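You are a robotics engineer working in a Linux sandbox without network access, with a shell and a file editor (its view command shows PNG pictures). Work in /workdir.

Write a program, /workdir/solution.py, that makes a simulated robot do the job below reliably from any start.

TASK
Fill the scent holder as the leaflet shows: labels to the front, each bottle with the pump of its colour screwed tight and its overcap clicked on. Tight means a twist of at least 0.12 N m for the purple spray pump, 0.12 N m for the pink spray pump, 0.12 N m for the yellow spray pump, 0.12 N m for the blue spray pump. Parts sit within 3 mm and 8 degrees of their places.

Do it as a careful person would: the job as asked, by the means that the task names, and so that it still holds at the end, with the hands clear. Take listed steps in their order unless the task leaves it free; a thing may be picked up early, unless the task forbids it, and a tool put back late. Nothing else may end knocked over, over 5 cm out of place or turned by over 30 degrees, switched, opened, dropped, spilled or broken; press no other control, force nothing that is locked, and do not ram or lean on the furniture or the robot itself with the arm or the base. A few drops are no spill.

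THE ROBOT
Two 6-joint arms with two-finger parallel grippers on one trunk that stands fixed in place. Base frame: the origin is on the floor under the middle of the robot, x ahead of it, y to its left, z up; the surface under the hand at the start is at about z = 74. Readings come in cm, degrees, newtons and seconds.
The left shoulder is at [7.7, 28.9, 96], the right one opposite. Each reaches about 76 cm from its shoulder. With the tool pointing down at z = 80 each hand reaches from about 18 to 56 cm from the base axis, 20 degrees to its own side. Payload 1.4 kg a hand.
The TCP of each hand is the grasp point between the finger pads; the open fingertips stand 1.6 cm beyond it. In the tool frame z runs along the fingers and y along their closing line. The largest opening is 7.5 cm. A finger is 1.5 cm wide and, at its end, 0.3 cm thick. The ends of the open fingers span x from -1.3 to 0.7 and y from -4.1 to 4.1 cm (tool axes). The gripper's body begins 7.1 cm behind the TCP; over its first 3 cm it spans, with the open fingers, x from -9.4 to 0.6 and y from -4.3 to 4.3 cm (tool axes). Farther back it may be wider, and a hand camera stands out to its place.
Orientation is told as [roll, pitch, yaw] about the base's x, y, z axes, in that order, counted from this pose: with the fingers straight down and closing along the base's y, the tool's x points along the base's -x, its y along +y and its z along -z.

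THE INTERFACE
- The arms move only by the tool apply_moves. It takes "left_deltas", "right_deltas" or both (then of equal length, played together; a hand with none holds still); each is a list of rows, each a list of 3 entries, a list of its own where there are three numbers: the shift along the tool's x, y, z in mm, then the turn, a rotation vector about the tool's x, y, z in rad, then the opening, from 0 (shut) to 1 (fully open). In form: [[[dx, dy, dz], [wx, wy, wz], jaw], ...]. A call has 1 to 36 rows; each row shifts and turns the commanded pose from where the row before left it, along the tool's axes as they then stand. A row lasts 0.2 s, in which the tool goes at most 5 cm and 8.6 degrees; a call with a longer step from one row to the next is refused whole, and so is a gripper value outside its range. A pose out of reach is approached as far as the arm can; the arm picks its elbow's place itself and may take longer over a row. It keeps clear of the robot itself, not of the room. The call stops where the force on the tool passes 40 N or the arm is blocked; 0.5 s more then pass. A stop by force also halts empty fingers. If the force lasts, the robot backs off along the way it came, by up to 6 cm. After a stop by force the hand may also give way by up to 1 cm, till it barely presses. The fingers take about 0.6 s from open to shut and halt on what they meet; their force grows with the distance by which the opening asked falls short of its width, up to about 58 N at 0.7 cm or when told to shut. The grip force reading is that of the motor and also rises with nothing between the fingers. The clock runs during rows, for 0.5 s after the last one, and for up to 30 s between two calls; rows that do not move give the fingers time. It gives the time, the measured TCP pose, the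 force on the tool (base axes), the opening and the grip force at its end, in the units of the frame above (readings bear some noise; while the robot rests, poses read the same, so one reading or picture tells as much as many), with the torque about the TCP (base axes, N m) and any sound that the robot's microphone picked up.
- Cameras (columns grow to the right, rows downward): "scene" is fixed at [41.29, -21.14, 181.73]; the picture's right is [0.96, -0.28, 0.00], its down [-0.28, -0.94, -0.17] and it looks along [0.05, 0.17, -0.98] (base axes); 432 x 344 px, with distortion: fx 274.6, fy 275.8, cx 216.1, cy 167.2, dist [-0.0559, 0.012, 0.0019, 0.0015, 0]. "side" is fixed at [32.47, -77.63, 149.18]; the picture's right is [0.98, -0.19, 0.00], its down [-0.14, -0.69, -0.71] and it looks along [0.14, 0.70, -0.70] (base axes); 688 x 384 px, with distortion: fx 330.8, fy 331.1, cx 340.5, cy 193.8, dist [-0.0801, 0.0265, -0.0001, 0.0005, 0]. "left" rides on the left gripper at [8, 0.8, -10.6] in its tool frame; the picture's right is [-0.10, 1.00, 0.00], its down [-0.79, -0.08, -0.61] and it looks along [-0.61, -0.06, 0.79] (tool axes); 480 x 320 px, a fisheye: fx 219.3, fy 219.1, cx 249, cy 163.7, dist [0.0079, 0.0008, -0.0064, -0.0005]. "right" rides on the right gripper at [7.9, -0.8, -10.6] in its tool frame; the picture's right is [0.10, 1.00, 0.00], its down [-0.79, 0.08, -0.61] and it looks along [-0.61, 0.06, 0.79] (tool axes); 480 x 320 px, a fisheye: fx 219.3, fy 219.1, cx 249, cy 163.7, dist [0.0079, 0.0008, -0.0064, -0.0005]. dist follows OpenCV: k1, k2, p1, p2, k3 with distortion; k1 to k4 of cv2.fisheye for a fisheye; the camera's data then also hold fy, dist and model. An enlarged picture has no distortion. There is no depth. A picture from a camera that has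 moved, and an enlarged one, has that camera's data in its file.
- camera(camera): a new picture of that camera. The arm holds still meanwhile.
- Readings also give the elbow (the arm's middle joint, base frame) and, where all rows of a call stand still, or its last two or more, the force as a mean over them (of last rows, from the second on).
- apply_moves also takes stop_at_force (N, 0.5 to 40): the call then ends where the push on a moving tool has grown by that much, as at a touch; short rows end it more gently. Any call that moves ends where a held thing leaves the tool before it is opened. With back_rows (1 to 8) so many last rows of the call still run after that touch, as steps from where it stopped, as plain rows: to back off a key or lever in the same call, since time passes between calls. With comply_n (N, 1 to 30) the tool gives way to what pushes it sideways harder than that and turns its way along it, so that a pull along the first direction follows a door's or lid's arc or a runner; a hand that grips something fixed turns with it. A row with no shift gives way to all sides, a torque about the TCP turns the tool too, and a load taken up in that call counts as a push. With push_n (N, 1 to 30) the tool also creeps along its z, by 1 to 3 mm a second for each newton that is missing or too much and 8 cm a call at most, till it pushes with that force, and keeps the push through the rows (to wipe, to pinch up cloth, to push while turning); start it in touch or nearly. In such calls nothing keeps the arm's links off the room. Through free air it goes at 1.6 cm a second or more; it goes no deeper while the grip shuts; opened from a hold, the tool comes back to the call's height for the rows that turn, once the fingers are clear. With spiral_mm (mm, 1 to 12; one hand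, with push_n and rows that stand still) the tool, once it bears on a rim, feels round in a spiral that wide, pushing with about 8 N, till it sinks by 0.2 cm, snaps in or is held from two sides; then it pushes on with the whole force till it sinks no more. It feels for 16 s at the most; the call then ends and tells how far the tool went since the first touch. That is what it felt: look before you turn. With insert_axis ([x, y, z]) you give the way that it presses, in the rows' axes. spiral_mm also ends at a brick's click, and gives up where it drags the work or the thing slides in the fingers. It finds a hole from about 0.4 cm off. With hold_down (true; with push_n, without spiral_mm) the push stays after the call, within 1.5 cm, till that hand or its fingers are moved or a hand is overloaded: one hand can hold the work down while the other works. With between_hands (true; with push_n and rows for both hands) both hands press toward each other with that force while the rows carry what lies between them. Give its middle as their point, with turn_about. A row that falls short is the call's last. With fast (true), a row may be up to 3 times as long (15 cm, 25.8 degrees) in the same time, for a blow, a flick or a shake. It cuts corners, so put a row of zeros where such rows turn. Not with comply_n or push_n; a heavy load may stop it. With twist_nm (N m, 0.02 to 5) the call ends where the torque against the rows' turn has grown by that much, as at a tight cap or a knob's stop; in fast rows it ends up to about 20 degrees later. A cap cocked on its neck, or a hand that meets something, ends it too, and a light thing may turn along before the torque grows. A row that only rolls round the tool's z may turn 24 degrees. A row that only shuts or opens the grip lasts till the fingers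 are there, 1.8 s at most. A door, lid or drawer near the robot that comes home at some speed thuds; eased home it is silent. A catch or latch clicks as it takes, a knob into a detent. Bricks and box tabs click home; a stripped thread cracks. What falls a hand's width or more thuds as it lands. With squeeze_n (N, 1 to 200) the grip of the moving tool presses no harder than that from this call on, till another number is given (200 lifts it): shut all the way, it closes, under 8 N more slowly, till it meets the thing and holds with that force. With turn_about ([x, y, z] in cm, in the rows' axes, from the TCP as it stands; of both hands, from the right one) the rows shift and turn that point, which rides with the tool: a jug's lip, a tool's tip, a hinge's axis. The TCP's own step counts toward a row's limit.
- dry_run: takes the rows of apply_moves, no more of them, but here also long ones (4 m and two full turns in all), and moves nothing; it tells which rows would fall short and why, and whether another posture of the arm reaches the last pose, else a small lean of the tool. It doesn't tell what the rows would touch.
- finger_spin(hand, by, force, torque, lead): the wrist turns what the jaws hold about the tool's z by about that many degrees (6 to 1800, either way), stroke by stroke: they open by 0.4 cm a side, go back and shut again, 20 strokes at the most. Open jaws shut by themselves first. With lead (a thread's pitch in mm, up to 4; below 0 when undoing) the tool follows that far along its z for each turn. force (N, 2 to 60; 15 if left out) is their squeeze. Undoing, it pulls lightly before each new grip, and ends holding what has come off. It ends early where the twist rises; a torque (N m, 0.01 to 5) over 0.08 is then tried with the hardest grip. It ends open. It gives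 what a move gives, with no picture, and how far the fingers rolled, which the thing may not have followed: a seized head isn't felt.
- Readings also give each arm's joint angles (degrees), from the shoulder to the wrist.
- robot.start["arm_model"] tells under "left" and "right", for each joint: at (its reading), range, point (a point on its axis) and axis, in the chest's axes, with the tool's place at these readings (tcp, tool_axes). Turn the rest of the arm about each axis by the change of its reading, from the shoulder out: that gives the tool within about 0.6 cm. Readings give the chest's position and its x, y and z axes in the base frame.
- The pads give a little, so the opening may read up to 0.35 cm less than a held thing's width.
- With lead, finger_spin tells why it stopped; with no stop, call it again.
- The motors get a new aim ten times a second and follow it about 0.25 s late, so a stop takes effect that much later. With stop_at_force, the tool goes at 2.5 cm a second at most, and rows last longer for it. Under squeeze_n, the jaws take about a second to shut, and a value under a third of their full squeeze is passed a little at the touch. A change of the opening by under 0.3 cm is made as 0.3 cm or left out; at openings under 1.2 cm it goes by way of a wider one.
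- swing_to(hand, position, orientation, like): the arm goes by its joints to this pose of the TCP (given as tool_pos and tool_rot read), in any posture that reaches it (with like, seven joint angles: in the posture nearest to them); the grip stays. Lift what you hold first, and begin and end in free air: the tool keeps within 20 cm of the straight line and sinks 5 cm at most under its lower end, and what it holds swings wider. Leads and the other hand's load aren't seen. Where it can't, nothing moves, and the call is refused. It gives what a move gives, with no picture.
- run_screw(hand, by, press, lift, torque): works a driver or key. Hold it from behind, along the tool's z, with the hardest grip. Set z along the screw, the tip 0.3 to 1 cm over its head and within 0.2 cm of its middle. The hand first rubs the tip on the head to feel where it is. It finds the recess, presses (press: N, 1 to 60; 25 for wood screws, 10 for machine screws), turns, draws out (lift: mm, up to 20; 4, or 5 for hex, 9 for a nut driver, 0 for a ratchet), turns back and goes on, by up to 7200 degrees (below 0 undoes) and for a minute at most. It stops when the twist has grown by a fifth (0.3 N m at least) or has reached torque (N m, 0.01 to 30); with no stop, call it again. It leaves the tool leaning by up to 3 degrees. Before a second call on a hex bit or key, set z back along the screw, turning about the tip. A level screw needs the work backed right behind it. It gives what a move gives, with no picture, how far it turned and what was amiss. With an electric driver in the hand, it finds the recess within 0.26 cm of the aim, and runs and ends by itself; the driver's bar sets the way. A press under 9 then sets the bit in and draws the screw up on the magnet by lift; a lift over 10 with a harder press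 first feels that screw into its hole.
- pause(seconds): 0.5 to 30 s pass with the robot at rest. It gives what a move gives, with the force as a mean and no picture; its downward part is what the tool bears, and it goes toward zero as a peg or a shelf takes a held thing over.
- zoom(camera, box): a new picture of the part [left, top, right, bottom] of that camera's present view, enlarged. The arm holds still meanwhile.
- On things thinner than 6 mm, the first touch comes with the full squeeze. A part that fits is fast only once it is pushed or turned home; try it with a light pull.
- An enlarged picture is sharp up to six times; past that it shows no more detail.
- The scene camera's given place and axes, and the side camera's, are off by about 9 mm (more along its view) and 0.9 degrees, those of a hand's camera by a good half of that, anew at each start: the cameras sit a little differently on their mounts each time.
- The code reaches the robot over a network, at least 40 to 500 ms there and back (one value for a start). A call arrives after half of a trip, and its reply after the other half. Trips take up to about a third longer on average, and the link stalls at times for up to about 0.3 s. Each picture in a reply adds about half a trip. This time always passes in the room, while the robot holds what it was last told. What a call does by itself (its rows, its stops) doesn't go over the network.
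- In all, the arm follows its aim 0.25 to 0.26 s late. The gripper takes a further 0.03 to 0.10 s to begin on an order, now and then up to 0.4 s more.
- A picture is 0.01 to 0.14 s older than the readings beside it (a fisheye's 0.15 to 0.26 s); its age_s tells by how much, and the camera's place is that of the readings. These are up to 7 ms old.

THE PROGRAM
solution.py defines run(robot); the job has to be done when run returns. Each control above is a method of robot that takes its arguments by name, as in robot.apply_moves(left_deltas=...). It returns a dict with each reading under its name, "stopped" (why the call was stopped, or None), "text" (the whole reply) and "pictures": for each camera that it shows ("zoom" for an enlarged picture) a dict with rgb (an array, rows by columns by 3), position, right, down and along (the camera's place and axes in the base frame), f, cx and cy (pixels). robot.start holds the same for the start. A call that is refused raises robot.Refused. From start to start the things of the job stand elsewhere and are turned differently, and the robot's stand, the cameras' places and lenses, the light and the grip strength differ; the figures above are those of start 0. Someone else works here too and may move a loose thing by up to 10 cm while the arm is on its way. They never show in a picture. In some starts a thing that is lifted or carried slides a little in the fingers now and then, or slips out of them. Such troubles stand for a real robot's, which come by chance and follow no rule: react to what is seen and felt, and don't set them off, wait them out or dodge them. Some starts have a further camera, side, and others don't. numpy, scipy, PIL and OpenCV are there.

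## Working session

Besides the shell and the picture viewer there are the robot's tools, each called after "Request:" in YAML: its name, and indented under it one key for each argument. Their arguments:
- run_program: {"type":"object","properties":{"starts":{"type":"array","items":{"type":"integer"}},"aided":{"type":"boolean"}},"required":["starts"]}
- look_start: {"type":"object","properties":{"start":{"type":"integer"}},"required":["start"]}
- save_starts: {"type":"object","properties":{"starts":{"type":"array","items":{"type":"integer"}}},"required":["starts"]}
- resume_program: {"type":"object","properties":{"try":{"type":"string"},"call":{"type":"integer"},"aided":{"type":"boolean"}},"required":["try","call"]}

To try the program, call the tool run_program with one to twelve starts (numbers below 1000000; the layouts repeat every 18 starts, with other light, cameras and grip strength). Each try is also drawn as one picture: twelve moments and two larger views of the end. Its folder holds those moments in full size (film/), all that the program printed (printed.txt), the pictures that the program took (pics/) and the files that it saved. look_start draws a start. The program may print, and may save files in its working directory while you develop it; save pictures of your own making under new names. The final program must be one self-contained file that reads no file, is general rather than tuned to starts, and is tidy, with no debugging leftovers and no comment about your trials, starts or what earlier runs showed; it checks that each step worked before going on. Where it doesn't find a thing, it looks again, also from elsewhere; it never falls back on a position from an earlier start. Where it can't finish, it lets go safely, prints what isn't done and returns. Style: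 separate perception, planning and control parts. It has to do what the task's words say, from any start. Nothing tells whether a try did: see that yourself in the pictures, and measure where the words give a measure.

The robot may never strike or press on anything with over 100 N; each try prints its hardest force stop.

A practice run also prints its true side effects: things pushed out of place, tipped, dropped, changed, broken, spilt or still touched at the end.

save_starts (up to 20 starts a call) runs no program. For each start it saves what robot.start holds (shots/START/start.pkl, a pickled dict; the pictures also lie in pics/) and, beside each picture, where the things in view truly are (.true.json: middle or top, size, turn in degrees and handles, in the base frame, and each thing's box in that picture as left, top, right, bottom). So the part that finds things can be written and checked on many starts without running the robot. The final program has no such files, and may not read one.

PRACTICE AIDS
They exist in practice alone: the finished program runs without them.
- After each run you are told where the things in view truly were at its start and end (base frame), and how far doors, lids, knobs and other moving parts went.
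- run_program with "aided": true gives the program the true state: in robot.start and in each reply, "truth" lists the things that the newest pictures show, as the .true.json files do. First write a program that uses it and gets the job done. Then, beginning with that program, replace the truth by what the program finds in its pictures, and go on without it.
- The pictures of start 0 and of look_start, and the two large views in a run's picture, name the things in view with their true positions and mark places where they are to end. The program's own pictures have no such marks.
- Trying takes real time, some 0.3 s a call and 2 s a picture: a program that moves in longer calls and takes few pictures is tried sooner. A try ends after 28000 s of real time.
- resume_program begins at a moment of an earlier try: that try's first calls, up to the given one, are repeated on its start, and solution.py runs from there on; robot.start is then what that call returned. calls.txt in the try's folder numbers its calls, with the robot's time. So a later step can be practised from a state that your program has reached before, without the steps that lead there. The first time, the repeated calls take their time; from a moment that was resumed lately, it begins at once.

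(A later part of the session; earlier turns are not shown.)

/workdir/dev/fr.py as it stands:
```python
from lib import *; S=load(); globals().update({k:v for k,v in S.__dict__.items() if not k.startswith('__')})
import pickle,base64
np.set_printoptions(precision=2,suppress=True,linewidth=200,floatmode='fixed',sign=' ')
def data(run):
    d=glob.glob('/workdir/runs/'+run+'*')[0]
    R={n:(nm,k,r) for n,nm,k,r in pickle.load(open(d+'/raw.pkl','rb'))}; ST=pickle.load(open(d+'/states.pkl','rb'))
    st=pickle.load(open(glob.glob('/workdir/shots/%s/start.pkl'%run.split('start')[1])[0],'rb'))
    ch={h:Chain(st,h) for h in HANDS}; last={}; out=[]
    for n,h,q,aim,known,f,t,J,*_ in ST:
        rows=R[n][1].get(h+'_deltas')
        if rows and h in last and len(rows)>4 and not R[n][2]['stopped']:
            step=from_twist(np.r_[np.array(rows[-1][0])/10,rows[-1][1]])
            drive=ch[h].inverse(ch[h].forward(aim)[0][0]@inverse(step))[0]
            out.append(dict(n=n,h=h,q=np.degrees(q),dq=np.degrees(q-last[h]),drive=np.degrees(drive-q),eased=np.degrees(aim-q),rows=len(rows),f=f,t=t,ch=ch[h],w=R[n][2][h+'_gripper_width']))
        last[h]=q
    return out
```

```bash
cd /workdir/dev && cat src/2_perception.py
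```

```text
# ======================================================================================
# Perception
# ======================================================================================

TABLE_COLOUR = np.array([0.66, 0.64, 0.54])
# Hue, its tolerance and the least saturation of each paint.
PAINTS = {"purple": (272, 28, 0.16), "pink": (345, 20, 0.18), "yellow": (48.5, 9, 0.38),
          "blue": (211, 9, 0.42), "wood": (27, 14, 0.32)}

Body = namedtuple("Body", "shape pose")
Edge = namedtuple("Edge", "points pixels normals paint gloss")
Fit = namedtuple("Fit", "pose score frame information")
Sighting = namedtuple("Sighting", "camera joints of_holder seen frame weight")


def ramp(value, width):
    return np.clip(0.5 + value / width, 0, 1)


class Picture:
    """A white-balanced picture without distortion, with the pose of its camera."""

    def __init__(self, rgb, focal, centre, camera, joints=None):
        self.rgb = cv2.GaussianBlur(np.float32(rgb), (0, 0), 0.7)
        self.focal, self.centre = focal, np.array(centre)
        self.camera, self.joints = camera, joints
        self.size = np.array(rgb.shape[1::-1])
        self.masks = {}

    @property
    def eye(self):
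        return self.camera[:3, 3]

    @cached_property
    def hsv(self):
        return cv2.split(cv2.cvtColor(cv2.GaussianBlur(self.rgb, (0, 0), 0.8), cv2.COLOR_RGB2HSV))

    def local(self, points):
        return (points - self.eye) @ self.camera[:3, :3]

    def pixels(self, points):
        local = self.local(points)
        return self.centre + self.focal * local[..., :2] / np.maximum(local[..., 2:], 0.5)

    def holds(self, pixels, margin=1):
        return ((pixels > margin) & (pixels < self.size - 1 - margin)).all(-1)

    def read(self, image, pixels):
        x, y = np.moveaxis(np.clip(pixels + 0.5, 0, self.size - 1).astype(int), -1, 0)
        return image[y, x]

    def mask(self, paint):
        """How much each pixel looks like this paint, from 0 to 1."""
        if paint not in self.masks:
            hue, saturation, value = self.hsv
            if paint in PAINTS:
                middle, width, least = PAINTS[paint]
                mask = (ramp(width - abs(wrap(hue - middle)), 0.6 * width)
                        * ramp(saturation - least, 0.14) * ramp(value - 0.07, 0.05))
            elif paint == "white":
                mask = ramp(0.17 - saturation, 0.1) * ramp(value - 0.3, 0.1)
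            elif paint == "dark":
                mask = ramp(0.3 - value, 0.1) * ramp(0.3 - saturation, 0.15)
            else:
                detail = abs(value - cv2.GaussianBlur(value, (0, 0), 3)) / (value + 0.05)
                mask = (ramp(cv2.blur(np.minimum(detail, 0.1), (15, 15)) - 0.012, 0.016)
                        * ramp(0.25 - saturation, 0.15) * ramp(value - 0.3, 0.1))
                mask = cv2.dilate(mask, np.ones((25, 25)))
                mask = cv2.dilate(cv2.erode(mask, np.ones((91, 91))), np.ones((51, 51)))
            self.masks[paint] = np.float32(mask)
        return self.masks[paint]


def in_line(eye, points, bodies):
    """The solids, with their poses, that lie near a sight line to these points."""
    lines = (points - eye) / np.linalg.norm(points - eye, axis=1, keepdims=True)
    for body in bodies:
        for solid in body.shape:
            toward = apply(body.pose, solid.middle) - eye
            aside = toward @ toward - (lines @ toward).max(initial=0) ** 2
            if solid.facing is None and aside < (solid.radius + 0.6) ** 2:
                yield solid, body.pose


def hidden(eye, points, bodies, margin=0.1):
    """Which of these points lie behind one of the bodies."""
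    out = np.zeros(len(points), bool)
    for solid, T in in_line(eye, points, bodies):
        back = inverse(T)
        out |= solid.entry(apply(back, eye), apply(back, points), margin) < 0.995
    return out


class Cameras:
    """Takes pictures, and gives each the camera's calibrated pose."""

    def __init__(self, robot, calibration):
        self.robot, self.calibration = robot, calibration
        self.lenses = robot.start["pictures"]
        self.gains = {name: self.white_balance(name) for name in self.lenses}

    def size(self, name):
        return np.array(self.lenses[name]["rgb"].shape[1::-1])

    def lens_pixels(self, name, camera, points):
        """Where points fall in the camera's own, distorted picture."""
        lens, local = self.lenses[name], apply(inverse(camera), points)
        k = lens["dist"]
        radius = np.hypot(local[:, 0], local[:, 1]) + 1e-9
        angle = np.arctan2(radius, local[:, 2])
        if lens["model"] == "fisheye":
            bent = angle * np.polyval([*k[::-1], 1], np.minimum(angle, 1.3) ** 2)
        else:
            slope = np.tan(np.minimum(angle, 1.1))
            bent = slope * (1 + k[0] * slope ** 2 + k[1] * slope ** 4)
        return [lens["cx"], lens["cy"]] + local[:, :2] * (lens["f"] * bent / radius)[:, None]

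    def white_balance(self, name):
        lens = self.lenses[name]
        table = corners(np.arange(28, 62), np.arange(-50, 50), [TABLE])
        pixels = self.lens_pixels(name, camera_pose(lens), table).round().astype(int)
        x, y = pixels[((pixels > 0) & (pixels < self.size(name))).all(1)].T
        colours = lens["rgb"][y, x].astype(float)
        bright = colours[colours.sum(1) >= np.percentile(colours.sum(1), 45)]
        return TABLE_COLOUR / np.median(bright, 0)

    def zoom(self, name, low, high):
        box = [float(v) for v in (*low, *high)]
        data = self.robot.zoom(camera=name, box=box)["pictures"]["zoom"]
        joints = None
        if name in HANDS:
            model = self.calibration.models[name]
            joints = model.chain.inverse(camera_pose(data) @ inverse(model.given_mount))[0]
        return Picture(data["rgb"] * self.gains[name], data["f"], (data["cx"], data["cy"]),
                       self.calibration.camera(name, joints), joints)

    def close_up(self, name, camera, points):
        """An enlarged picture of these points, or of as many as are in view."""
        size = self.size(name)
        pixels = np.clip(self.lens_pixels(name, camera, points), 0, size)
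        aspect = size.min() if name in HANDS else size
        span = np.clip((np.ptp(pixels, axis=0) + 8) / aspect, 0.25 if name in HANDS else 0.17, 1)
        span = span.max() * aspect
        low = np.clip((pixels.min(0) + pixels.max(0) - span) / 2, 0, size - span)
        return self.zoom(name, low, low + span)

    def overview(self, name):
        """A wide picture; that of a fixed camera is pieced together from enlarged ones."""
        size = self.size(name)
        if name in HANDS:
            low = (size - size.min()) / 2
            return self.zoom(name, low, size - low)
        focal, centre, span = 3 * self.lenses[name]["f"], 1.5 * size, size * 0.355
        canvas = np.zeros((*(3 * size[::-1]), 3), np.float32)
        for place in itertools.product((0, 0.5, 1), repeat=2):
            low = place * (size - span)
            tile = self.zoom(name, low, low + span)
            scale = focal / tile.focal
            warp = np.c_[scale * np.eye(2), centre - scale * tile.centre]
            cv2.warpAffine(tile.rgb, warp, canvas.shape[1::-1], canvas,
                           borderMode=cv2.BORDER_TRANSPARENT)
        return Picture(canvas, focal, centre, tile.camera)


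def silhouette(picture, points, spacing, margin):
    """Points along the outline of a convex solid, with the outward normals in the picture."""
    depth = picture.local(points)[:, 2]
    pixels = picture.pixels(points)
    first = cv2.convexHull(np.float32(pixels), returnPoints=False).ravel()
    second = np.roll(first, -1)
    sides = pixels[second] - pixels[first]
    lengths = np.linalg.norm(sides, axis=1) + 1e-9
    ends = np.r_[0, np.cumsum(lengths)]
    steps = np.arange(spacing / 2, ends[-1], max(spacing, ends[-1] / 1500))
    side = np.searchsorted(ends, steps) - 1
    part = (steps - ends[side]) / lengths[side]
    a, b = first[side], second[side]
    near, far = np.maximum(depth[a], 0.5), np.maximum(depth[b], 0.5)
    part = (part * near / (part * near + (1 - part) * far))[:, None]
    normals = sides[side, ::-1] * [1, -1] / lengths[side, None]
    normals *= np.sign(((pixels[a] - pixels[first].mean(0)) * normals).sum())
    found = points[a] * (1 - part) + points[b] * part
    keep = picture.holds(picture.pixels(found), margin) & (np.minimum(near, far) > 1)
    return found[keep], normals[keep]


def visible_edges(picture, body, others, spacing=5, margin=4):
    """The parts of the body's outlines that should show in the picture."""
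    edges, eye = [], apply(inverse(body.pose), picture.eye)
    for solid in body.shape:
        toward = eye - solid.middle
        flat = solid.facing is not None
        if solid.paint is None or flat and toward @ solid.facing < 0.15 * np.linalg.norm(toward):
            continue
        points, normals = silhouette(picture, apply(body.pose, solid.points), spacing, margin)
        pixel_size = picture.local(points)[:, 2:] / picture.focal
        outward = 3 * pixel_size * normals @ picture.camera[:3, :2].T
        keep = np.ones(len(points), bool)
        own = Body([other for other in body.shape if other is not solid], body.pose)
        for other, T in in_line(picture.eye, points, [own, *others]):
            back = inverse(T)
            start, is_own = apply(back, picture.eye), T is body.pose
            if flat and is_own:
                keep &= other.entry(start, apply(back, points), -0.05) > 0.995
                continue
            outside, inside = (other.entry(start, apply(back, points + sign * outward),
                                           0.0 if is_own else 0.1) for sign in (1, -1))
            keep &= inside > 0.995
            keep &= outside == np.inf if other.paint == solid.paint else is_own | (outside > 0.99)
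        if keep.any():
            gloss = 0.2 / pixel_size.mean() if solid.paint in COLOURS and not flat else 0
            edges.append(Edge(apply(inverse(body.pose), points[keep]),
                              picture.pixels(points[keep]), normals[keep], solid.paint, gloss))
    return edges


def find_edge(picture, edge, reach):
    """Searches across an expected edge: the offsets in pixels, and how sure each is."""
    fine = 2 if reach <= 6 else 1
    across = np.arange(-reach - 13, reach + 6.01, 1 / fine)
    places = np.float32(edge.pixels[:, None] + edge.normals[:, None] * across[None, :, None])
    along = np.float32(edge.normals[:, None, ::-1] * [1, -1])

    def profile(image):
        return sum(cv2.remap(image, places + step * along, None, cv2.INTER_LINEAR,
                             borderMode=cv2.BORDER_REPLICATE) for step in (-1.2, 0, 1.2)) / 3

    def beside(values, sign):
        return sum(np.roll(values, -sign * step * fine, 1) for step in (2, 3, 4)) / 3

    colours = profile(picture.rgb)
    change = np.roll(colours, -fine, 1) - np.roll(colours, fine, 1)
    strength = np.linalg.norm(change, axis=2)
    if edge.paint == "hole":
        inner, outer = beside(colours.sum(2), -1), beside(colours.sum(2), 1)
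        strength = np.maximum(change.sum(2), 0) / 1.7
        weight = np.clip(4 * (outer - inner) / (outer + 0.05), 0, 1)
    elif edge.paint in ("any", "print"):
        weight = np.ones_like(strength)
    else:
        paint = profile(picture.mask(edge.paint))
        inner, band = beside(paint, -1), int(min(edge.gloss, 8) * fine)
        if band > 1:
            inner = 0.4 * inner + 0.6 * maximum_filter1d(inner, band, 1, origin=(band - 1) // 2)
        weight = np.clip(1.3 * inner, 0, 1) * (1 - 0.85 * beside(paint, 1))
    peak = (strength >= np.roll(strength, 1, 1)) & (strength >= np.roll(strength, -1, 1))
    merit = (np.sqrt(strength) * weight * peak * (abs(across) <= reach)
             * np.exp(-0.5 * (across / (1.2 * reach)) ** 2))
    rows, best = np.arange(len(merit)), np.clip(merit.argmax(1), 1, len(across) - 2)
    before, top, after = (strength[rows, best + step] for step in (-1, 0, 1))
    between = np.clip(0.5 * (before - after) / (before - 2 * top + after - 1e-9), -0.5, 0.5)
    sure = ramp(top - 0.035, 0.04) * ramp(weight[rows, best] - 0.4, 0.5) * (merit[rows, best] > 0)
    return across[best] + between / fine, sure


def fit(picture, body, spread, others=(), reach=0.5, frame=None):
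    """Moves a body so that its outlines meet the picture's edges.

    `spread` tells how far it may be off (cm and degrees) in `frame`, by default the base's
    axes at its middle. `reach` (cm) is how far edges are first looked for.
    """
    middle = apply(body.pose, body.shape[0].middle)
    frame = shift(*middle) if frame is None else frame
    anchor = inverse(frame) @ body.pose
    prior = np.diag(np.r_[spread[:3], np.radians(spread[3:])] ** -2.0)
    first = np.clip(reach * picture.focal / np.linalg.norm(middle - picture.eye), 4, 48)
    x, T = np.zeros(6), body.pose
    for pixels in [first / 2 ** k for k in range(4) if first / 2 ** k > 3.5] + [3, 3]:
        edges = visible_edges(picture, Body(body.shape, T), others)
        if sum(len(edge.points) for edge in edges) < 8:
            return Fit(body.pose, 0.0, frame, np.zeros((6, 6)))
        offsets, sure = np.hstack([find_edge(picture, edge, round(pixels)) for edge in edges])
        points, seen, normals = (np.vstack([edge[k] for edge in edges]) for k in range(3))
        seen = seen + normals * offsets[:, None]
        for step in range(4):
            placed = apply(T, points)
            local = picture.local(placed)
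            misses = ((seen - picture.pixels(placed)) * normals).sum(1)
            scale = max(0.7, pixels / (2 + 2 * step))
            weights = sure / (1 + (misses / scale) ** 2) ** 2 / (6 * scale ** 2)
            slope = np.c_[normals, -(normals * local[:, :2]).sum(1) / local[:, 2]]
            slope = slope * picture.focal / local[:, 2:] @ picture.camera[:3, :3].T @ frame[:3, :3]
            jacobian = np.c_[slope, np.cross(apply(inverse(frame), placed) - x[:3], slope)]
            information = jacobian.T @ (jacobian * weights[:, None])
            x += np.linalg.solve(information + prior, jacobian.T @ (weights * misses) - prior @ x)
            T = frame @ from_twist(x) @ anchor
    score = np.mean(np.minimum(2 * sure, 1) * (abs(misses) < 1.8))
    return Fit(T, score, frame, information)


def track(picture, body, spread, others=(), frame=None, steps=None):
    """Fits a body near its pose; while it fits badly, also from starts shifted by `steps`."""
    if steps is None:
        steps = np.vstack([np.diag([0.5, 0.5, 0.8]), np.diag([-0.5, -0.5, -0.8])])
        steps = steps @ picture.camera[:3, :3].T
    best = fit(picture, body, spread, others, frame=frame)
    for step in steps:
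        if best.score < 0.85:
            found = fit(picture, Body(body.shape, shift(*step) @ body.pose), spread, others,
                        frame=None if frame is None else shift(*step) @ frame)
            best = found if found.score > best.score + 0.03 else best
    return best


def height_on_axis(picture, shape, base, heights, others):
    """How high above a pose, and on its axis, a round thing stands; and the fit's score."""
    fits = [fit(picture, Body(shape, base @ shift(z=height)), (0.04, 0.04, 0.3, 0.1, 0.1, 0.1),
                others, 0.25) for height in heights]
    best = max(fits, key=lambda found: found.score)
    return apply(inverse(base), best.pose[:3, 3])[2], best.score


def screen(picture, paint, bodies):
    """For each pixel, the depth beyond which it tells nothing about a thing of this paint."""
    out = np.full(picture.rgb.shape[:2], np.inf, np.float32)
    layers = []
    for body in bodies:
        for solid in body.shape:
            points = apply(body.pose, solid.points)
            depths = picture.local(points)[:, 2]
            if depths.min() > 1 and (solid.facing is None or solid.paint == paint):
                layers.append((0.0 if solid.paint == paint else float(depths.max()), points))
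    for depth, points in sorted(layers, key=lambda layer: -layer[0]):
        cv2.fillConvexPoly(out, cv2.convexHull(np.int32(picture.pixels(points))), depth)
    return out


def coverage(picture, shape, poses, others=()):
    """For each pose: how well the shape's paint fills its outline and ends there."""
    solid = shape[0]
    middles = poses[:, :3, :3] @ solid.middle + poses[:, :3, 3]
    depths = picture.local(middles)[:, 2]
    scores = np.zeros(len(poses))
    if not (depths > 3).any():
        return scores
    depth = np.median(depths[depths > 3])
    marks = min(3.4, 0.75 * solid.radius) * picture.focal / depth
    band = np.clip(0.1 * solid.radius, 0.3, 1.2) * picture.focal / depth
    mask = picture.mask(solid.paint)
    unmarked = cv2.morphologyEx(mask, cv2.MORPH_CLOSE, np.ones([int(min(marks, 240)) | 1] * 2))
    near_paint = picture.read(cv2.blur(unmarked, (15, 15)), picture.pixels(middles)) > 0.1
    chosen = np.nonzero(near_paint & (depths > 3))[0]
    chosen = chosen[~hidden(picture.eye, middles[chosen], others, -0.5)]
    limit = screen(picture, solid.paint, others)

    # Poses that are turned alike and lie close together share one outline.
    keys = np.c_[poses[chosen, :3, :2].reshape(-1, 6) * 30, middles[chosen] * 6 / depth].round()
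    groups = np.unique(keys, axis=0, return_inverse=True)[1].ravel()
    for group in np.unique(groups):
        members = chosen[groups == group]
        typical = Body(shape, poses[members[len(members) // 2]])
        edges = [edge for edge in visible_edges(picture, typical, (), max(1.5 * band, 3), -400)
                 if edge.paint == solid.paint]
        if not edges:
            continue
        normals = band * np.vstack([edge.normals for edge in edges])
        points = np.vstack([edge.points for edge in edges])
        rim = picture.pixels(points @ poses[members, :3, :3].transpose(0, 2, 1)
                             + poses[members, None, :3, 3])

        def mean(image, pixels):
            shown = picture.holds(pixels) & (picture.read(limit, pixels) > depths[members, None])
            return (picture.read(image, pixels) * shown).sum(1) / (shown.sum(1) + 1e-6), shown.mean(1)

        filled, shown = np.mean([mean(unmarked, rim - k * normals) for k in (0.5, 1, 2)], 0)
        spilled = np.mean([mean(mask, rim + k * normals)[0] for k in (0.4, 1)], 0)
        scores[members] = (filled - spilled) * ramp(shown - 0.35, 0.4)
    return scores


def search(picture, shape, poses, spread, others=(), tries=5):
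    """The best fit that begins at one of these poses; its score is 0 if there is none."""
    scores = coverage(picture, shape, poses, others)
    middles = poses[:, :3, :3] @ shape[0].middle + poses[:, :3, 3]
    reach = np.clip(0.1 * shape[0].radius, 0.4, 1.5)
    best = Fit(None, 0.0, None, None)
    for _ in range(tries):
        if best.score > 0.85 or scores.max(initial=0) < max(0.15, best.score - 0.15):
            break
        k = scores.argmax()
        found = fit(picture, Body(shape, poses[k]), spread, others, reach)
        best = max(best, found._replace(score=found.score ** 0.6 * scores[k] ** 0.4),
                   key=lambda result: result.score)
        alike = np.einsum("nij,ij->n", poses[:, :3, :3], poses[k, :3, :3]) > 2.93
        scores[alike & (np.linalg.norm(middles - middles[k], axis=1) < 1.2 * reach)] = 0
    return best


def grid(xs, ys, yaws=(0,), rest=np.eye(4)):
    """Poses on the table: a thing resting in this way at every place and yaw."""
    turned = np.array([standing(0, 0, yaw) @ rest for yaw in yaws])
    places = corners(xs, ys, [0])
    poses = np.repeat(turned, len(places), 0)
    poses[:, :3, 3] += np.tile(places, (len(turned), 1))
    return poses


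def around(T, leeway, yaws=(0,), heights=(0,)):
    """Poses near T, also turned about the vertical."""
    steps = np.linspace(-leeway, leeway, 19)
    offsets = corners(steps, steps, heights)
    poses = np.repeat([pose(turn("Z", yaw)[:3, :3] @ T[:3, :3], T[:3, 3]) for yaw in yaws],
                      len(offsets), 0)
    poses[:, :3, 3] += np.tile(offsets, (len(yaws), 1))
    return poses


def paint_share(picture, points, paint, others):
    """How much these points show the paint, and the share of them that is in sight."""
    pixels = picture.pixels(points)
    shown = picture.holds(pixels) & ~hidden(picture.eye, points, others)
    share = picture.read(picture.mask(paint), pixels[shown]).mean() if shown.any() else 0.0
    return share, shown.mean()


def label_evidence(picture, colour, T, others):
    """For the bottle's four faces, the label's first: above 0 speaks for a label there."""
    evidence = np.zeros(4)
    for k in range(4):
        face = T @ turn("Z", 90 * k) @ shift(y=-BOTTLE_HALF)
        toward = picture.eye - apply(face, (0, 0, 4.5))
        facing = -face[:3, 1] @ toward / np.linalg.norm(toward)
        across = np.linspace(-1.2, 1.2, 7)
        middle = apply(face, corners(across, [0], np.linspace(3.1, 4.9, 7)))
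        plain, shown = paint_share(picture, middle, colour, others)
        strips = [paint_share(picture, apply(face, corners(across, [0], heights)), colour, others)
                  for heights in ((2.0, 2.4), (7.0, 7.2))]
        border = min((share for share, seen in strips if seen > 0.4), default=0.0)
        trust = ramp(facing - 0.3, 0.3) * ramp(shown - 0.45, 0.4)
        evidence[k] = trust * (8 * np.clip(border - plain - 0.2, 0, 0.7) - 5 * ramp(plain - 0.7, 0.3))
    return evidence


def read_plates(picture, holder, others):
    """How much each name plate of the holder shows each colour."""
    shares = np.zeros((len(POCKETS), len(COLOURS)))
    for row, y in zip(shares, POCKETS):
        plate = corners([-HOLDER_HALF[0] - 0.2], y + np.linspace(-2.6, 2.6, 14), (0.6, 1.4, 2.2))
        row[:] = [np.prod(paint_share(picture, apply(holder, plate), colour, others))
                  for colour in COLOURS]
    return shares


class Calibration:
    """Finds the errors of arms and cameras, and the holder's pose, from sightings of both."""

    FIXED_SPREAD = np.r_[0.7, 0.7, 1.2, np.radians([0.7] * 3)]
    ARM_NOISE = np.diag(np.r_[[0.05] * 3, np.radians([0.1] * 3)] ** 2)

    def __init__(self, start):
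        self.models = {hand: ArmModel(start, hand) for hand in HANDS}
        self.given = {name: camera_pose(data) for name, data in start["pictures"].items()
                      if name not in HANDS}
        self.errors = {name: np.zeros(6) for name in self.given}
        self.holder = None
        self.sightings = []

    def camera(self, name, joints=None):
        if name in HANDS:
            return self.models[name].tool(joints) @ self.models[name].mount
        return self.given[name] @ from_twist(self.errors[name])

    def add(self, name, picture, found, of_holder=True):
        """Notes a fit of the holder, or else of the camera's own fingers."""
        back = inverse(picture.camera)
        frame = back @ found.frame
        noise = adjoint(inverse(frame)) @ self.ARM_NOISE @ adjoint(inverse(frame)).T
        spread = 4 * np.linalg.inv(found.information + 1e-3 * np.eye(6))
        weight = np.linalg.cholesky(np.linalg.inv(spread + noise * of_holder)).T
        self.sightings.append(
            Sighting(name, picture.joints, of_holder, back @ found.pose, frame, weight))

    def sighting_cameras(self):
        cameras = {name: itertools.repeat(self.camera(name)) for name in self.given}
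        for hand, model in self.models.items():
            joints = [sight.joints for sight in self.sightings if sight.camera == hand]
            cameras[hand] = iter(model.tools(joints) @ model.mount if joints else ())
        return [next(cameras[sight.camera]) for sight in self.sightings]

    def solve(self):
        first = np.r_[self.holder[:2, 3], yaw_of(self.holder)]
        parts = [self.models[hand].errors for hand in HANDS] + list(self.errors.values())
        spreads = np.hstack([ArmModel.SPREAD] * 2 + [self.FIXED_SPREAD] * len(self.errors))
        ends = np.cumsum([len(part) for part in parts])

        def misses(x):
            for part, values in zip(parts, np.split(x[3:] * spreads, ends)):
                part[:] = values
            self.holder = standing(*x[:3])
            out = [x[3:]]
            for sight, camera in zip(self.sightings, self.sighting_cameras()):
                expected = (inverse(camera) @ self.holder if sight.of_holder
                            else inverse(self.models[sight.camera].mount))
                miss = sight.weight @ to_twist(
                    inverse(sight.frame) @ expected @ inverse(sight.seen) @ sight.frame)
                out.append(miss / (1 + miss @ miss / 25) ** 0.25)
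            return np.hstack(out)

        start = np.r_[first, np.hstack(parts) / spreads]
        misses(least_squares(misses, start, max_nfev=8, xtol=1e-4).x)


class Thing:
    """A thing on the table. Its pose is None as long as it is not found."""

    def __init__(self, kind, colour=None):
        self.kind, self.colour = kind, colour
        self.pose = None
        self.placed = self.done = False
        self.label_odds = np.zeros(4)

    def __str__(self):
        return f"{self.colour} {self.kind}" if self.colour else self.kind

    @property
    def shape(self):
        if self.kind == "bottle":
            return bottle_shape(self.colour, self.label_known)
        if self.colour:
            return {"pump": pump_shape, "cap": cap_shape}[self.kind](self.colour)
        return {"holder": holder_shape, "leaflet": leaflet_shape, "stand": stand_shape}[self.kind]()

    @property
    def middle(self):
        return apply(self.pose, self.shape[0].middle)

    @property
    def label_known(self):
        return bool(self.label_odds[0] - self.label_odds[1:].max() > 3)

    def note_label(self, picture, others):
        """Weighs what the picture shows, and turns the pose to the likeliest label face."""
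        odds = self.label_odds + label_evidence(picture, self.colour, self.pose, others)
        best = int(odds.argmax())
        self.label_odds = np.roll(np.clip(odds, -8, 8), -best)
        self.pose = self.pose @ turn("Z", 90 * best)


class Scene:
    """All things of the job, and where each belongs."""

    ON_TABLE = (2, 2, 0.1, 0.3, 0.3, 15)
    NEAR_BY = (2, 2, 0.4, 0.7, 0.7, 15)
    FOUND = 0.25

    def __init__(self):
        self.holder, self.leaflet, self.stand = Thing("holder"), Thing("leaflet"), Thing("stand")
        self.bottles, self.pumps, self.caps = (
            {colour: Thing(kind, colour) for colour in COLOURS} for kind in ("bottle", "pump", "cap"))
        self.things = [self.holder, self.leaflet, self.stand, *self.bottles.values(),
                       *self.pumps.values(), *self.caps.values()]
        self.order = None

    def bodies(self, *but):
        return [Body(thing.shape, thing.pose) for thing in self.things
                if thing.pose is not None and thing not in but]

    def parts(self, colour):
        return [self.bottles[colour], self.pumps[colour], self.caps[colour]]

    @staticmethod
    def seat_height(thing):
        """How high the thing ends above the floor of its pocket."""
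        return {"bottle": 0.0, "pump": PUMP_SEAT, "cap": CAP_SEAT}[thing.kind]

    def goal(self, thing):
        y = POCKETS[self.order.index(thing.colour)]
        return self.holder.pose @ shift(0, y, POCKET_FLOOR + self.seat_height(thing)) @ turn("Z", -90)

    def possible_poses(self, thing):
        """Every pose in which the thing may be found."""
        if thing is self.holder:
            return grid(np.arange(34, 64.0), np.arange(-22, 22.0), np.arange(-16, 17, 4))
        if thing is self.leaflet:
            return grid(np.arange(52, 86, 1.5), np.arange(-36, 36, 2), np.arange(-40, 41, 5))
        if thing is self.stand:
            return grid(np.arange(28, 78.0), np.arange(-62, 30.0), np.arange(0, 180, 8))
        if thing.kind == "pump":
            if self.stand.pose is None:
                return np.zeros((0, 4, 4))
            return self.stand.pose @ grid(np.arange(-10.4, 10.5, 0.4), (-0.4, 0, 0.4),
                                          rest=shift(z=STAND_HEIGHT - TABLE))
        if thing.kind == "bottle":
            return grid(np.arange(24, 82, 0.7), np.arange(-62, 62, 0.7), np.arange(0, 90, 18))
        return grid(np.arange(24, 82, 0.5), np.arange(-62, 62, 0.5))

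    def survey(self, picture, hands=()):
        """Searches the picture for all things that are not found yet."""
        for thing in self.things:
            if thing.pose is None:
                found = search(picture, thing.shape, self.possible_poses(thing), self.ON_TABLE,
                               [*self.bodies(), *hands])
                if found.score > self.FOUND:
                    thing.pose = found.pose

    def missing(self):
        return [thing for thing in self.things if thing.pose is None]
```

```bash
cd /workdir/dev && cat src/3_planning.py; cat tr.py; cat ov.sh
```

```text
# ======================================================================================
# Planning
# ======================================================================================

# How each kind is held: its width, the height of the grip on it, the opening on the way in,
# the squeeze (N), how far the empty hand rises to be clear of it, and how far it is lifted.
Hold = namedtuple("Hold", "width height opening squeeze rise lift")
HOLDS = {"bottle": Hold(2 * BOTTLE_HALF, 5.6, 6.2, 25, 7.0, 7.0),
         "pump": Hold(2 * COLLAR_RADIUS, 1.2, 4.3, 20, 5.0, 8.3),
         "cap": Hold(2 * CAP_RADIUS, 1.9, 4.3, 12, 4.5, 4.5)}
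FINGERTIP = np.array([0.5, 0.0, 1.6])
PAD = 0.9
LEANS = np.arange(0, 66, 5)
PARKED = {hand: tool_pose((19, 50 * side, 97), 58 * side, 0) for hand, side in zip(HANDS, (1, -1))}

Transfer = namedtuple("Transfer", "hand grasp goal final")
Stroke = namedtuple("Stroke", "hand lean first last")


@lru_cache(64)
def hand_spheres(opening):
    """Rows of x, y, z and radius that cover the hand, with a margin, in the tool frame."""
    finger = [(0.6, 0.2, 1.6, 0.12), (-0.57, 0.2, 1.6, 0.12), (0.6, 0.4, 0.5, 0.3),
              (-1.4, 0.4, 0.5, 0.3), (0.6, 0.6, -0.6, 0.35), (-2.3, 0.6, -0.6, 0.35),
              (0.2, 0.9, -2.2, 0.8), (-1.8, 0.9, -2.2, 0.8), (-3.5, 0.9, -2.2, 0.8)]
    finger += [(x, 1.1, -4.2, 1.3) for x in (-0.3, -2.6, -4.9)]
    finger += [(x, 1.2, -6.4, 1.7) for x in (-0.6, -4.0, -7.4)]
    spheres = [(x, side * (opening / 2 + y), z, r) for x, y, z, r in finger for side in (1, -1)]
    spheres += [(x, y, -9.0, 2.6) for x in (-0.9, -4.4, -7.9) for y in (-3.2, 0, 3.2)]
    spheres += [(-4.4, 0, z, 5.5) for z in (-13, -17, -21, -25)]
    spheres += [(3.0, 0, -12.5, 1.8), (5.6, 0, -12.0, 1.8), (8.6, 0, -11.4, 3.0)]
    return np.array(spheres)


def load_spheres(kind, in_hand):
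    """Spheres that cover a held thing, in the tool frame."""
    rows = {"bottle": [(x, y, z, 0.9) for x, y, z in corners((-1.4, 1.4), (-1.4, 1.4), (0.8, 4, 7))]
            + [(0, 0, 9, 1.2)],
            "pump": [(0, 0, z, 0.4) for z in (-6.5, -4.5, -2.5)] + [(0, 0, 1, 1.4), (0, 0, 3, 1)],
            "cap": [(0, 0, 1, 1.4), (0, 0, 2, 1.4)]}[kind]
    rows = np.array(rows, float)
    return np.c_[apply(in_hand, rows[:, :3]), rows[:, 3]]


def gaps(poses, spheres, bodies, horizon=4.0):
    """The room that each sphere has at each tool pose, up to the horizon."""
    points = spheres[:, :3] @ poses[:, :3, :3].transpose(0, 2, 1) + poses[:, None, :3, 3]
    radii = np.tile(spheres[:, 3], len(poses))
    points = points.reshape(-1, 3)
    room = np.minimum(points[:, 2] - TABLE - radii, horizon)
    for body in bodies:
        for solid in body.shape:
            if solid.facing is None:
                offsets = points - apply(body.pose, solid.middle)
                near = np.einsum("ij,ij->i", offsets, offsets) < (solid.radius + radii + horizon) ** 2
                gap = solid.gap(apply(inverse(body.pose), points[near])) - radii[near]
                room[near] = np.minimum(room[near], gap)
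    return room.reshape(len(poses), -1)


def line(start, end, step=2.0):
    """Poses along the straight way, without the first."""
    spin = Rotation.from_matrix(end[:3, :3] @ start[:3, :3].T).as_rotvec()
    count = int(np.ceil(max(distance(start, end), 25 * np.linalg.norm(spin), 1e-6) / step))
    return np.array([pose(Rotation.from_rotvec(t * spin).as_matrix() @ start[:3, :3],
                          (1 - t) * start[:3, 3] + t * end[:3, 3])
                     for t in np.arange(1, count + 1) / count])


def grasp_pose(kind, heading, lean):
    """The tool's pose in the frame of the thing that it holds."""
    return tool_pose((0, 0, HOLDS[kind].height), heading, lean) @ shift(z=-PAD)


@lru_cache(None)
def grasp_table(kind):
    """Grasps by [sort, variant]; those of one sort hold the thing in the same way."""
    if kind == "bottle":
        return np.array([[grasp_pose(kind, heading, lean)]
                         for lean in LEANS for heading in range(0, 360, 90)])
    return np.array([[grasp_pose(kind, heading, lean) for heading in range(0, 360, 10)]
                     for lean in LEANS])


class Planner:
    """Chooses hands, grasps, viewpoints and ways that the arms reach and that hit nothing."""

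    def __init__(self, scene, models):
        self.scene, self.models = scene, models

    def bearing(self, hand, point):
        x, y = (point - self.models[hand].chain.points[0])[:2]
        return np.degrees(np.arctan2(y, x))

    def strain(self, hand, poses, least=5.0):
        """A cost that grows toward the joints' limits; inf where they are too near."""
        low, high = self.models[hand].chain.limits
        q = self.models[hand].joints(poses)
        room = np.degrees(np.nan_to_num(np.minimum(q - low, high - q), nan=-1.0))
        room[:, 2] = (room[:, 2] - 8) * 0.6
        cost = (np.clip(1 - room / 25, 0, 1) ** 2).sum(1)
        return np.where(room.min(1) > least, cost, np.inf)

    def hand_cost(self, hand, poses, kind, bodies):
        """The cost of having the open hand at these poses, and of rising from them."""
        hold = HOLDS[kind]
        cost = self.strain(hand, poses)
        some = np.isfinite(cost)
        cost[some] += self.strain(hand, shift(z=hold.lift) @ poses[some]) if some.any() else 0
        for rise in (0, hold.rise / 2):
            some = np.isfinite(cost)
            if some.any():
                room = gaps(shift(z=rise) @ poses[some], hand_spheres(hold.opening), bodies, 1.0)
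                crowding = 0.25 * ((1 - room) ** 2).sum(1)
                cost[some] += np.where(room.min(1) > 0, crowding, np.inf)
        return cost + 0.7 * (1 + poses[:, 2, 2])

    def grasp_costs(self, thing, placements):
        """Costs by [placement, hand, sort, variant]."""
        table = grasp_table(thing.kind)
        poses = np.array(placements)[:, None, None] @ table
        bodies = self.scene.bodies(thing)
        return np.stack([self.hand_cost(hand, poses.reshape(-1, 4, 4), thing.kind, bodies)
                         .reshape(poses.shape[:3]) for hand in HANDS], 1)

    def free_spots(self, thing):
        """Upright poses on the table, with room around, where the thing may be set down."""
        spots = grid((32, 37, 42), np.arange(-24, 25, 6))
        room = [body.shape[0].gap(apply(inverse(body.pose), spots[:, :3, 3] + 1.5 * UP))
                for body in self.scene.bodies(thing)]
        spots = spots[np.min(room, 0) > 6]
        yaws = range(0, 360, 15) if thing.kind == "bottle" else (0,)
        return [spot @ turn("Z", yaw) for spot in spots for yaw in yaws]

    def transfer(self, thing, goal, direct=True):
        """The next move of the thing: to its goal, or else to a spot from which that works."""
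        now, end = self.grasp_costs(thing, [thing.pose, goal])
        total = now.min(-1) + end.min(-1)
        target, final = goal, True
        if not direct or total.min() > 5:
            spots = self.free_spots(thing) if thing.kind != "pump" else []
            if spots:
                between = self.grasp_costs(thing, spots).min(-1)
                second = (between + end.min(-1)).min((1, 2))
                ways = now.min(-1) + between + second[:, None, None] + 2
                best = ways.min((1, 2)).argmin()
                if not direct or ways.min() < total.min():
                    total, target, final = ways[best], spots[best], False
        if not np.isfinite(total.min()):
            raise Setback(f"no hand can bring the {thing} to its place")
        hand, sort = np.unravel_index(total.argmin(), total.shape)
        grasp = grasp_table(thing.kind)[sort, now[hand, sort].argmin()]
        return Transfer(HANDS[hand], grasp, target, final)

    def best_yaw(self, hand, thing, goal, in_hand):
        """The goal of a round thing, turned about its axis so that the hand is at ease."""
        goals = np.array([goal @ turn("Z", yaw) for yaw in range(0, 360, 5)])
        cost = self.hand_cost(hand, goals @ inverse(in_hand), thing.kind, self.scene.bodies(thing))
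        if not np.isfinite(cost.min()):
            raise Setback(f"the {hand} hand cannot place the {thing} as it holds it")
        return goals[cost.argmin()]

    def stroke(self, pump, hands=HANDS):
        """The hand, lean and headings that give the longest easy turn of a pump's collar."""
        headings = np.arange(180, -181, -5)
        bodies = self.scene.bodies(pump)
        options = []
        for hand, lean in itertools.product(hands, range(0, 46, 5)):
            poses = np.array([shift(*pump.pose[:3, 3]) @ grasp_pose("pump", heading, lean)
                              for heading in headings])
            easy = ((self.strain(hand, poses, 8) < 1.2)
                    & np.isfinite(self.strain(hand, shift(z=HOLDS["pump"].rise) @ poses, 2))
                    & (gaps(poses, hand_spheres(HOLDS["pump"].opening), bodies).min(1) > 0.25))
            changes = np.flatnonzero(np.diff(np.r_[0, easy, 0])).reshape(-1, 2)
            options += [Stroke(hand, lean, headings[a], headings[b - 1]) for a, b in changes]
        options = [option for option in options if option.first - option.last >= 30]
        if not options:
            raise Setback(f"no hand can turn the {pump}")
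        return max(options, key=lambda o: min(o.first - o.last, 190) - 0.8 * abs(o.lean - 15))

    def pressing(self, thing, top, busy):
        """The hand and tool pose with which to press on top of a thing; `busy` is near already."""
        options = corners(np.arange(-100, 101, 10), np.arange(5, 41, 5), [0])
        poses = np.array([tool_pose(top, heading, lean) @ shift(*-FINGERTIP)
                          for heading, lean, _ in options])
        room = gaps(poses, hand_spheres(0.0), self.scene.bodies(thing), 2.0).min(1)
        costs = np.array([self.strain(hand, poses, 8) + self.strain(hand, shift(z=3) @ poses)
                          + abs(options[:, 0] - self.bearing(hand, top)) / 90
                          + options[:, 1] / 20 + (2 - room) + 0.6 * (hand != busy) for hand in HANDS])
        if not np.isfinite(costs.min()):
            raise Setback(f"no hand can press on the {thing}")
        hand, best = np.unravel_index(costs.argmin(), costs.shape)
        return HANDS[hand], poses[best]

    def viewpoint(self, hand, points, aside=0, lean=25, range_=24, but=()):
        """A tool pose, near the one asked for, from which the camera sees these points well."""
        target = points.mean(0)
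        bearing = self.bearing(hand, target)
        eye = self.models[hand].mount[:3, 3]
        options = corners(aside + np.arange(-60, 61, 15), np.arange(-30, 56, 10),
                          range_ + np.array([-3, 0, 4, 8, 14]))
        poses = np.array([tool_pose(target, bearing + a, b) @ shift(*-eye - d * np.array([-0.38, 0, 0.92]))
                          for a, b, d in options])
        cost = (self.strain(hand, poses, 8)
                + (abs(options - [aside, lean, range_]) / [45, 35, 14]).sum(1))
        bodies = self.scene.bodies()
        cost[gaps(poses, hand_spheres(FULL_OPENING), bodies).min(1) < 3] = np.inf
        if not np.isfinite(cost.min()):
            raise Setback(f"the {hand} hand has no place to look from")
        for k in cost.argsort()[:40]:
            cost[k] += 4 * hidden(apply(poses[k], eye), points, self.scene.bodies(*but)).mean() - 10
        return poses[cost.argmin()]

    def arc(self, hand, start, end, lift, bow, extra_turn):
        """A way round the shoulder that rises by `lift` and draws in by `bow` on its middle."""
        pivot = self.models[hand].chain.points[0] * [1, 1, 0]
        ends = np.array([start[:3, 3], end[:3, 3]]) - pivot
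        polar = np.c_[np.hypot(*ends.T[:2]), np.arctan2(ends[:, 1], ends[:, 0]), ends[:, 2]]
        change = Rotation.from_matrix(end[:3, :3] @ start[:3, :3].T)
        yaw = wrap(2 * np.arctan2(*change.as_quat()[2:]), 2 * np.pi)
        tip = (Rotation.from_rotvec(-yaw * UP) * change).as_rotvec()
        yaw -= np.sign(yaw) * 2 * np.pi * extra_turn
        length = distance(start, end) + 2 * np.hypot(lift, bow) + 20 * np.hypot(yaw, np.linalg.norm(tip))
        s = np.linspace(0, np.pi, int(length / 2.5) + 3)[1:, None]
        t, bump = (1 - np.cos(s)) / 2, np.sin(s)
        radius, angle, z = (polar[0] + t * (polar[1] - polar[0]) + bump * [-bow, 0, lift]).T
        poses = np.tile(np.eye(4), (len(t), 1, 1))
        poses[:, :3, 3] = pivot + np.c_[radius * np.cos(angle), radius * np.sin(angle), z]
        poses[:, :3, :3] = (Rotation.from_rotvec(t * yaw * UP)
                            * Rotation.from_rotvec(t * tip)).as_matrix() @ start[:3, :3]
        return poses

    def route(self, hand, start, end, spheres, but=()):
        """A way through free air, as low and as straight as keeps well clear of all things."""
        bodies = self.scene.bodies(*but)
        at_ends = gaps(np.array([start, end]), spheres, bodies)
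        shapes = sorted(itertools.product((0, 2, 4, 7, 11, 16), (0, 4, 9, 15), (0, 1)),
                        key=lambda shape: shape[0] + 0.7 * shape[1] + 30 * shape[2])
        best, best_lack = None, 2.2
        for shape in shapes:
            path = self.arc(hand, start, end, *shape)
            if np.isfinite(self.strain(hand, path, 0.5)).all():
                away = [np.linalg.norm(path[:, :3, 3] - T[:3, 3], axis=1)[:, None] for T in (start, end)]
                wanted = np.minimum(3.0, np.minimum(*(room - 0.2 + 0.2 * far
                                                      for room, far in zip(at_ends, away))))
                room = gaps(path, spheres, bodies)
                lack = (wanted - room).max() + 5 * (room < np.minimum(wanted, 0.6) - 0.2).any()
                if lack < 0.1:
                    return path
                if lack < best_lack:
                    best, best_lack = path, lack
        if best is None:
            raise Setback(f"the {hand} hand finds no free way")
        return best
import sys
from fr import *
run,a,b=sys.argv[1],int(sys.argv[2]),int(sys.argv[3]); z=float(sys.argv[4]) if len(sys.argv)>4 else 2.5
d0=glob.glob('/workdir/runs/'+run+'*')[0]; ST=pickle.load(open(d0+'/states.pkl','rb')); D={d['n']:d for d in data(run)}
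ch={d['h']:d['ch'] for d in D.values()}; last={}; pt=None
f=lambda v,p=1:'['+' '.join('%.*f'%(p,x) for x in v)+']'
for n,h,q,aim,known,F,t,J,*_ in ST:
    T=ch[h].forward(q)[0][0]
    if a<=n<=b:
        if pt is None: pt=apply(inverse(T),apply(T,(0,0,PAD))-[0,0,z]); print('q',f(np.degrees(q),0))
        print(n,h[0],'p',f(apply(T,pt),2),'dq',f(np.degrees(q-last.get(h,q))),'drive',f(D[n]['drive']) if n in D else '','F',f(F,0))
    last[h]=q
#!/bin/bash
# ov.sh dir from to [cols scale]
cd /workdir/runs/$1*; python3 /workdir/dev/mont.py ${4:-5} ${5:-0.7} $(ls o*.jpg | awk -v a=$2 -v b=$3 '{n=substr($0,2,4)+0; if(n>=a&&n<=b)print}' | head -${6:-20})
```

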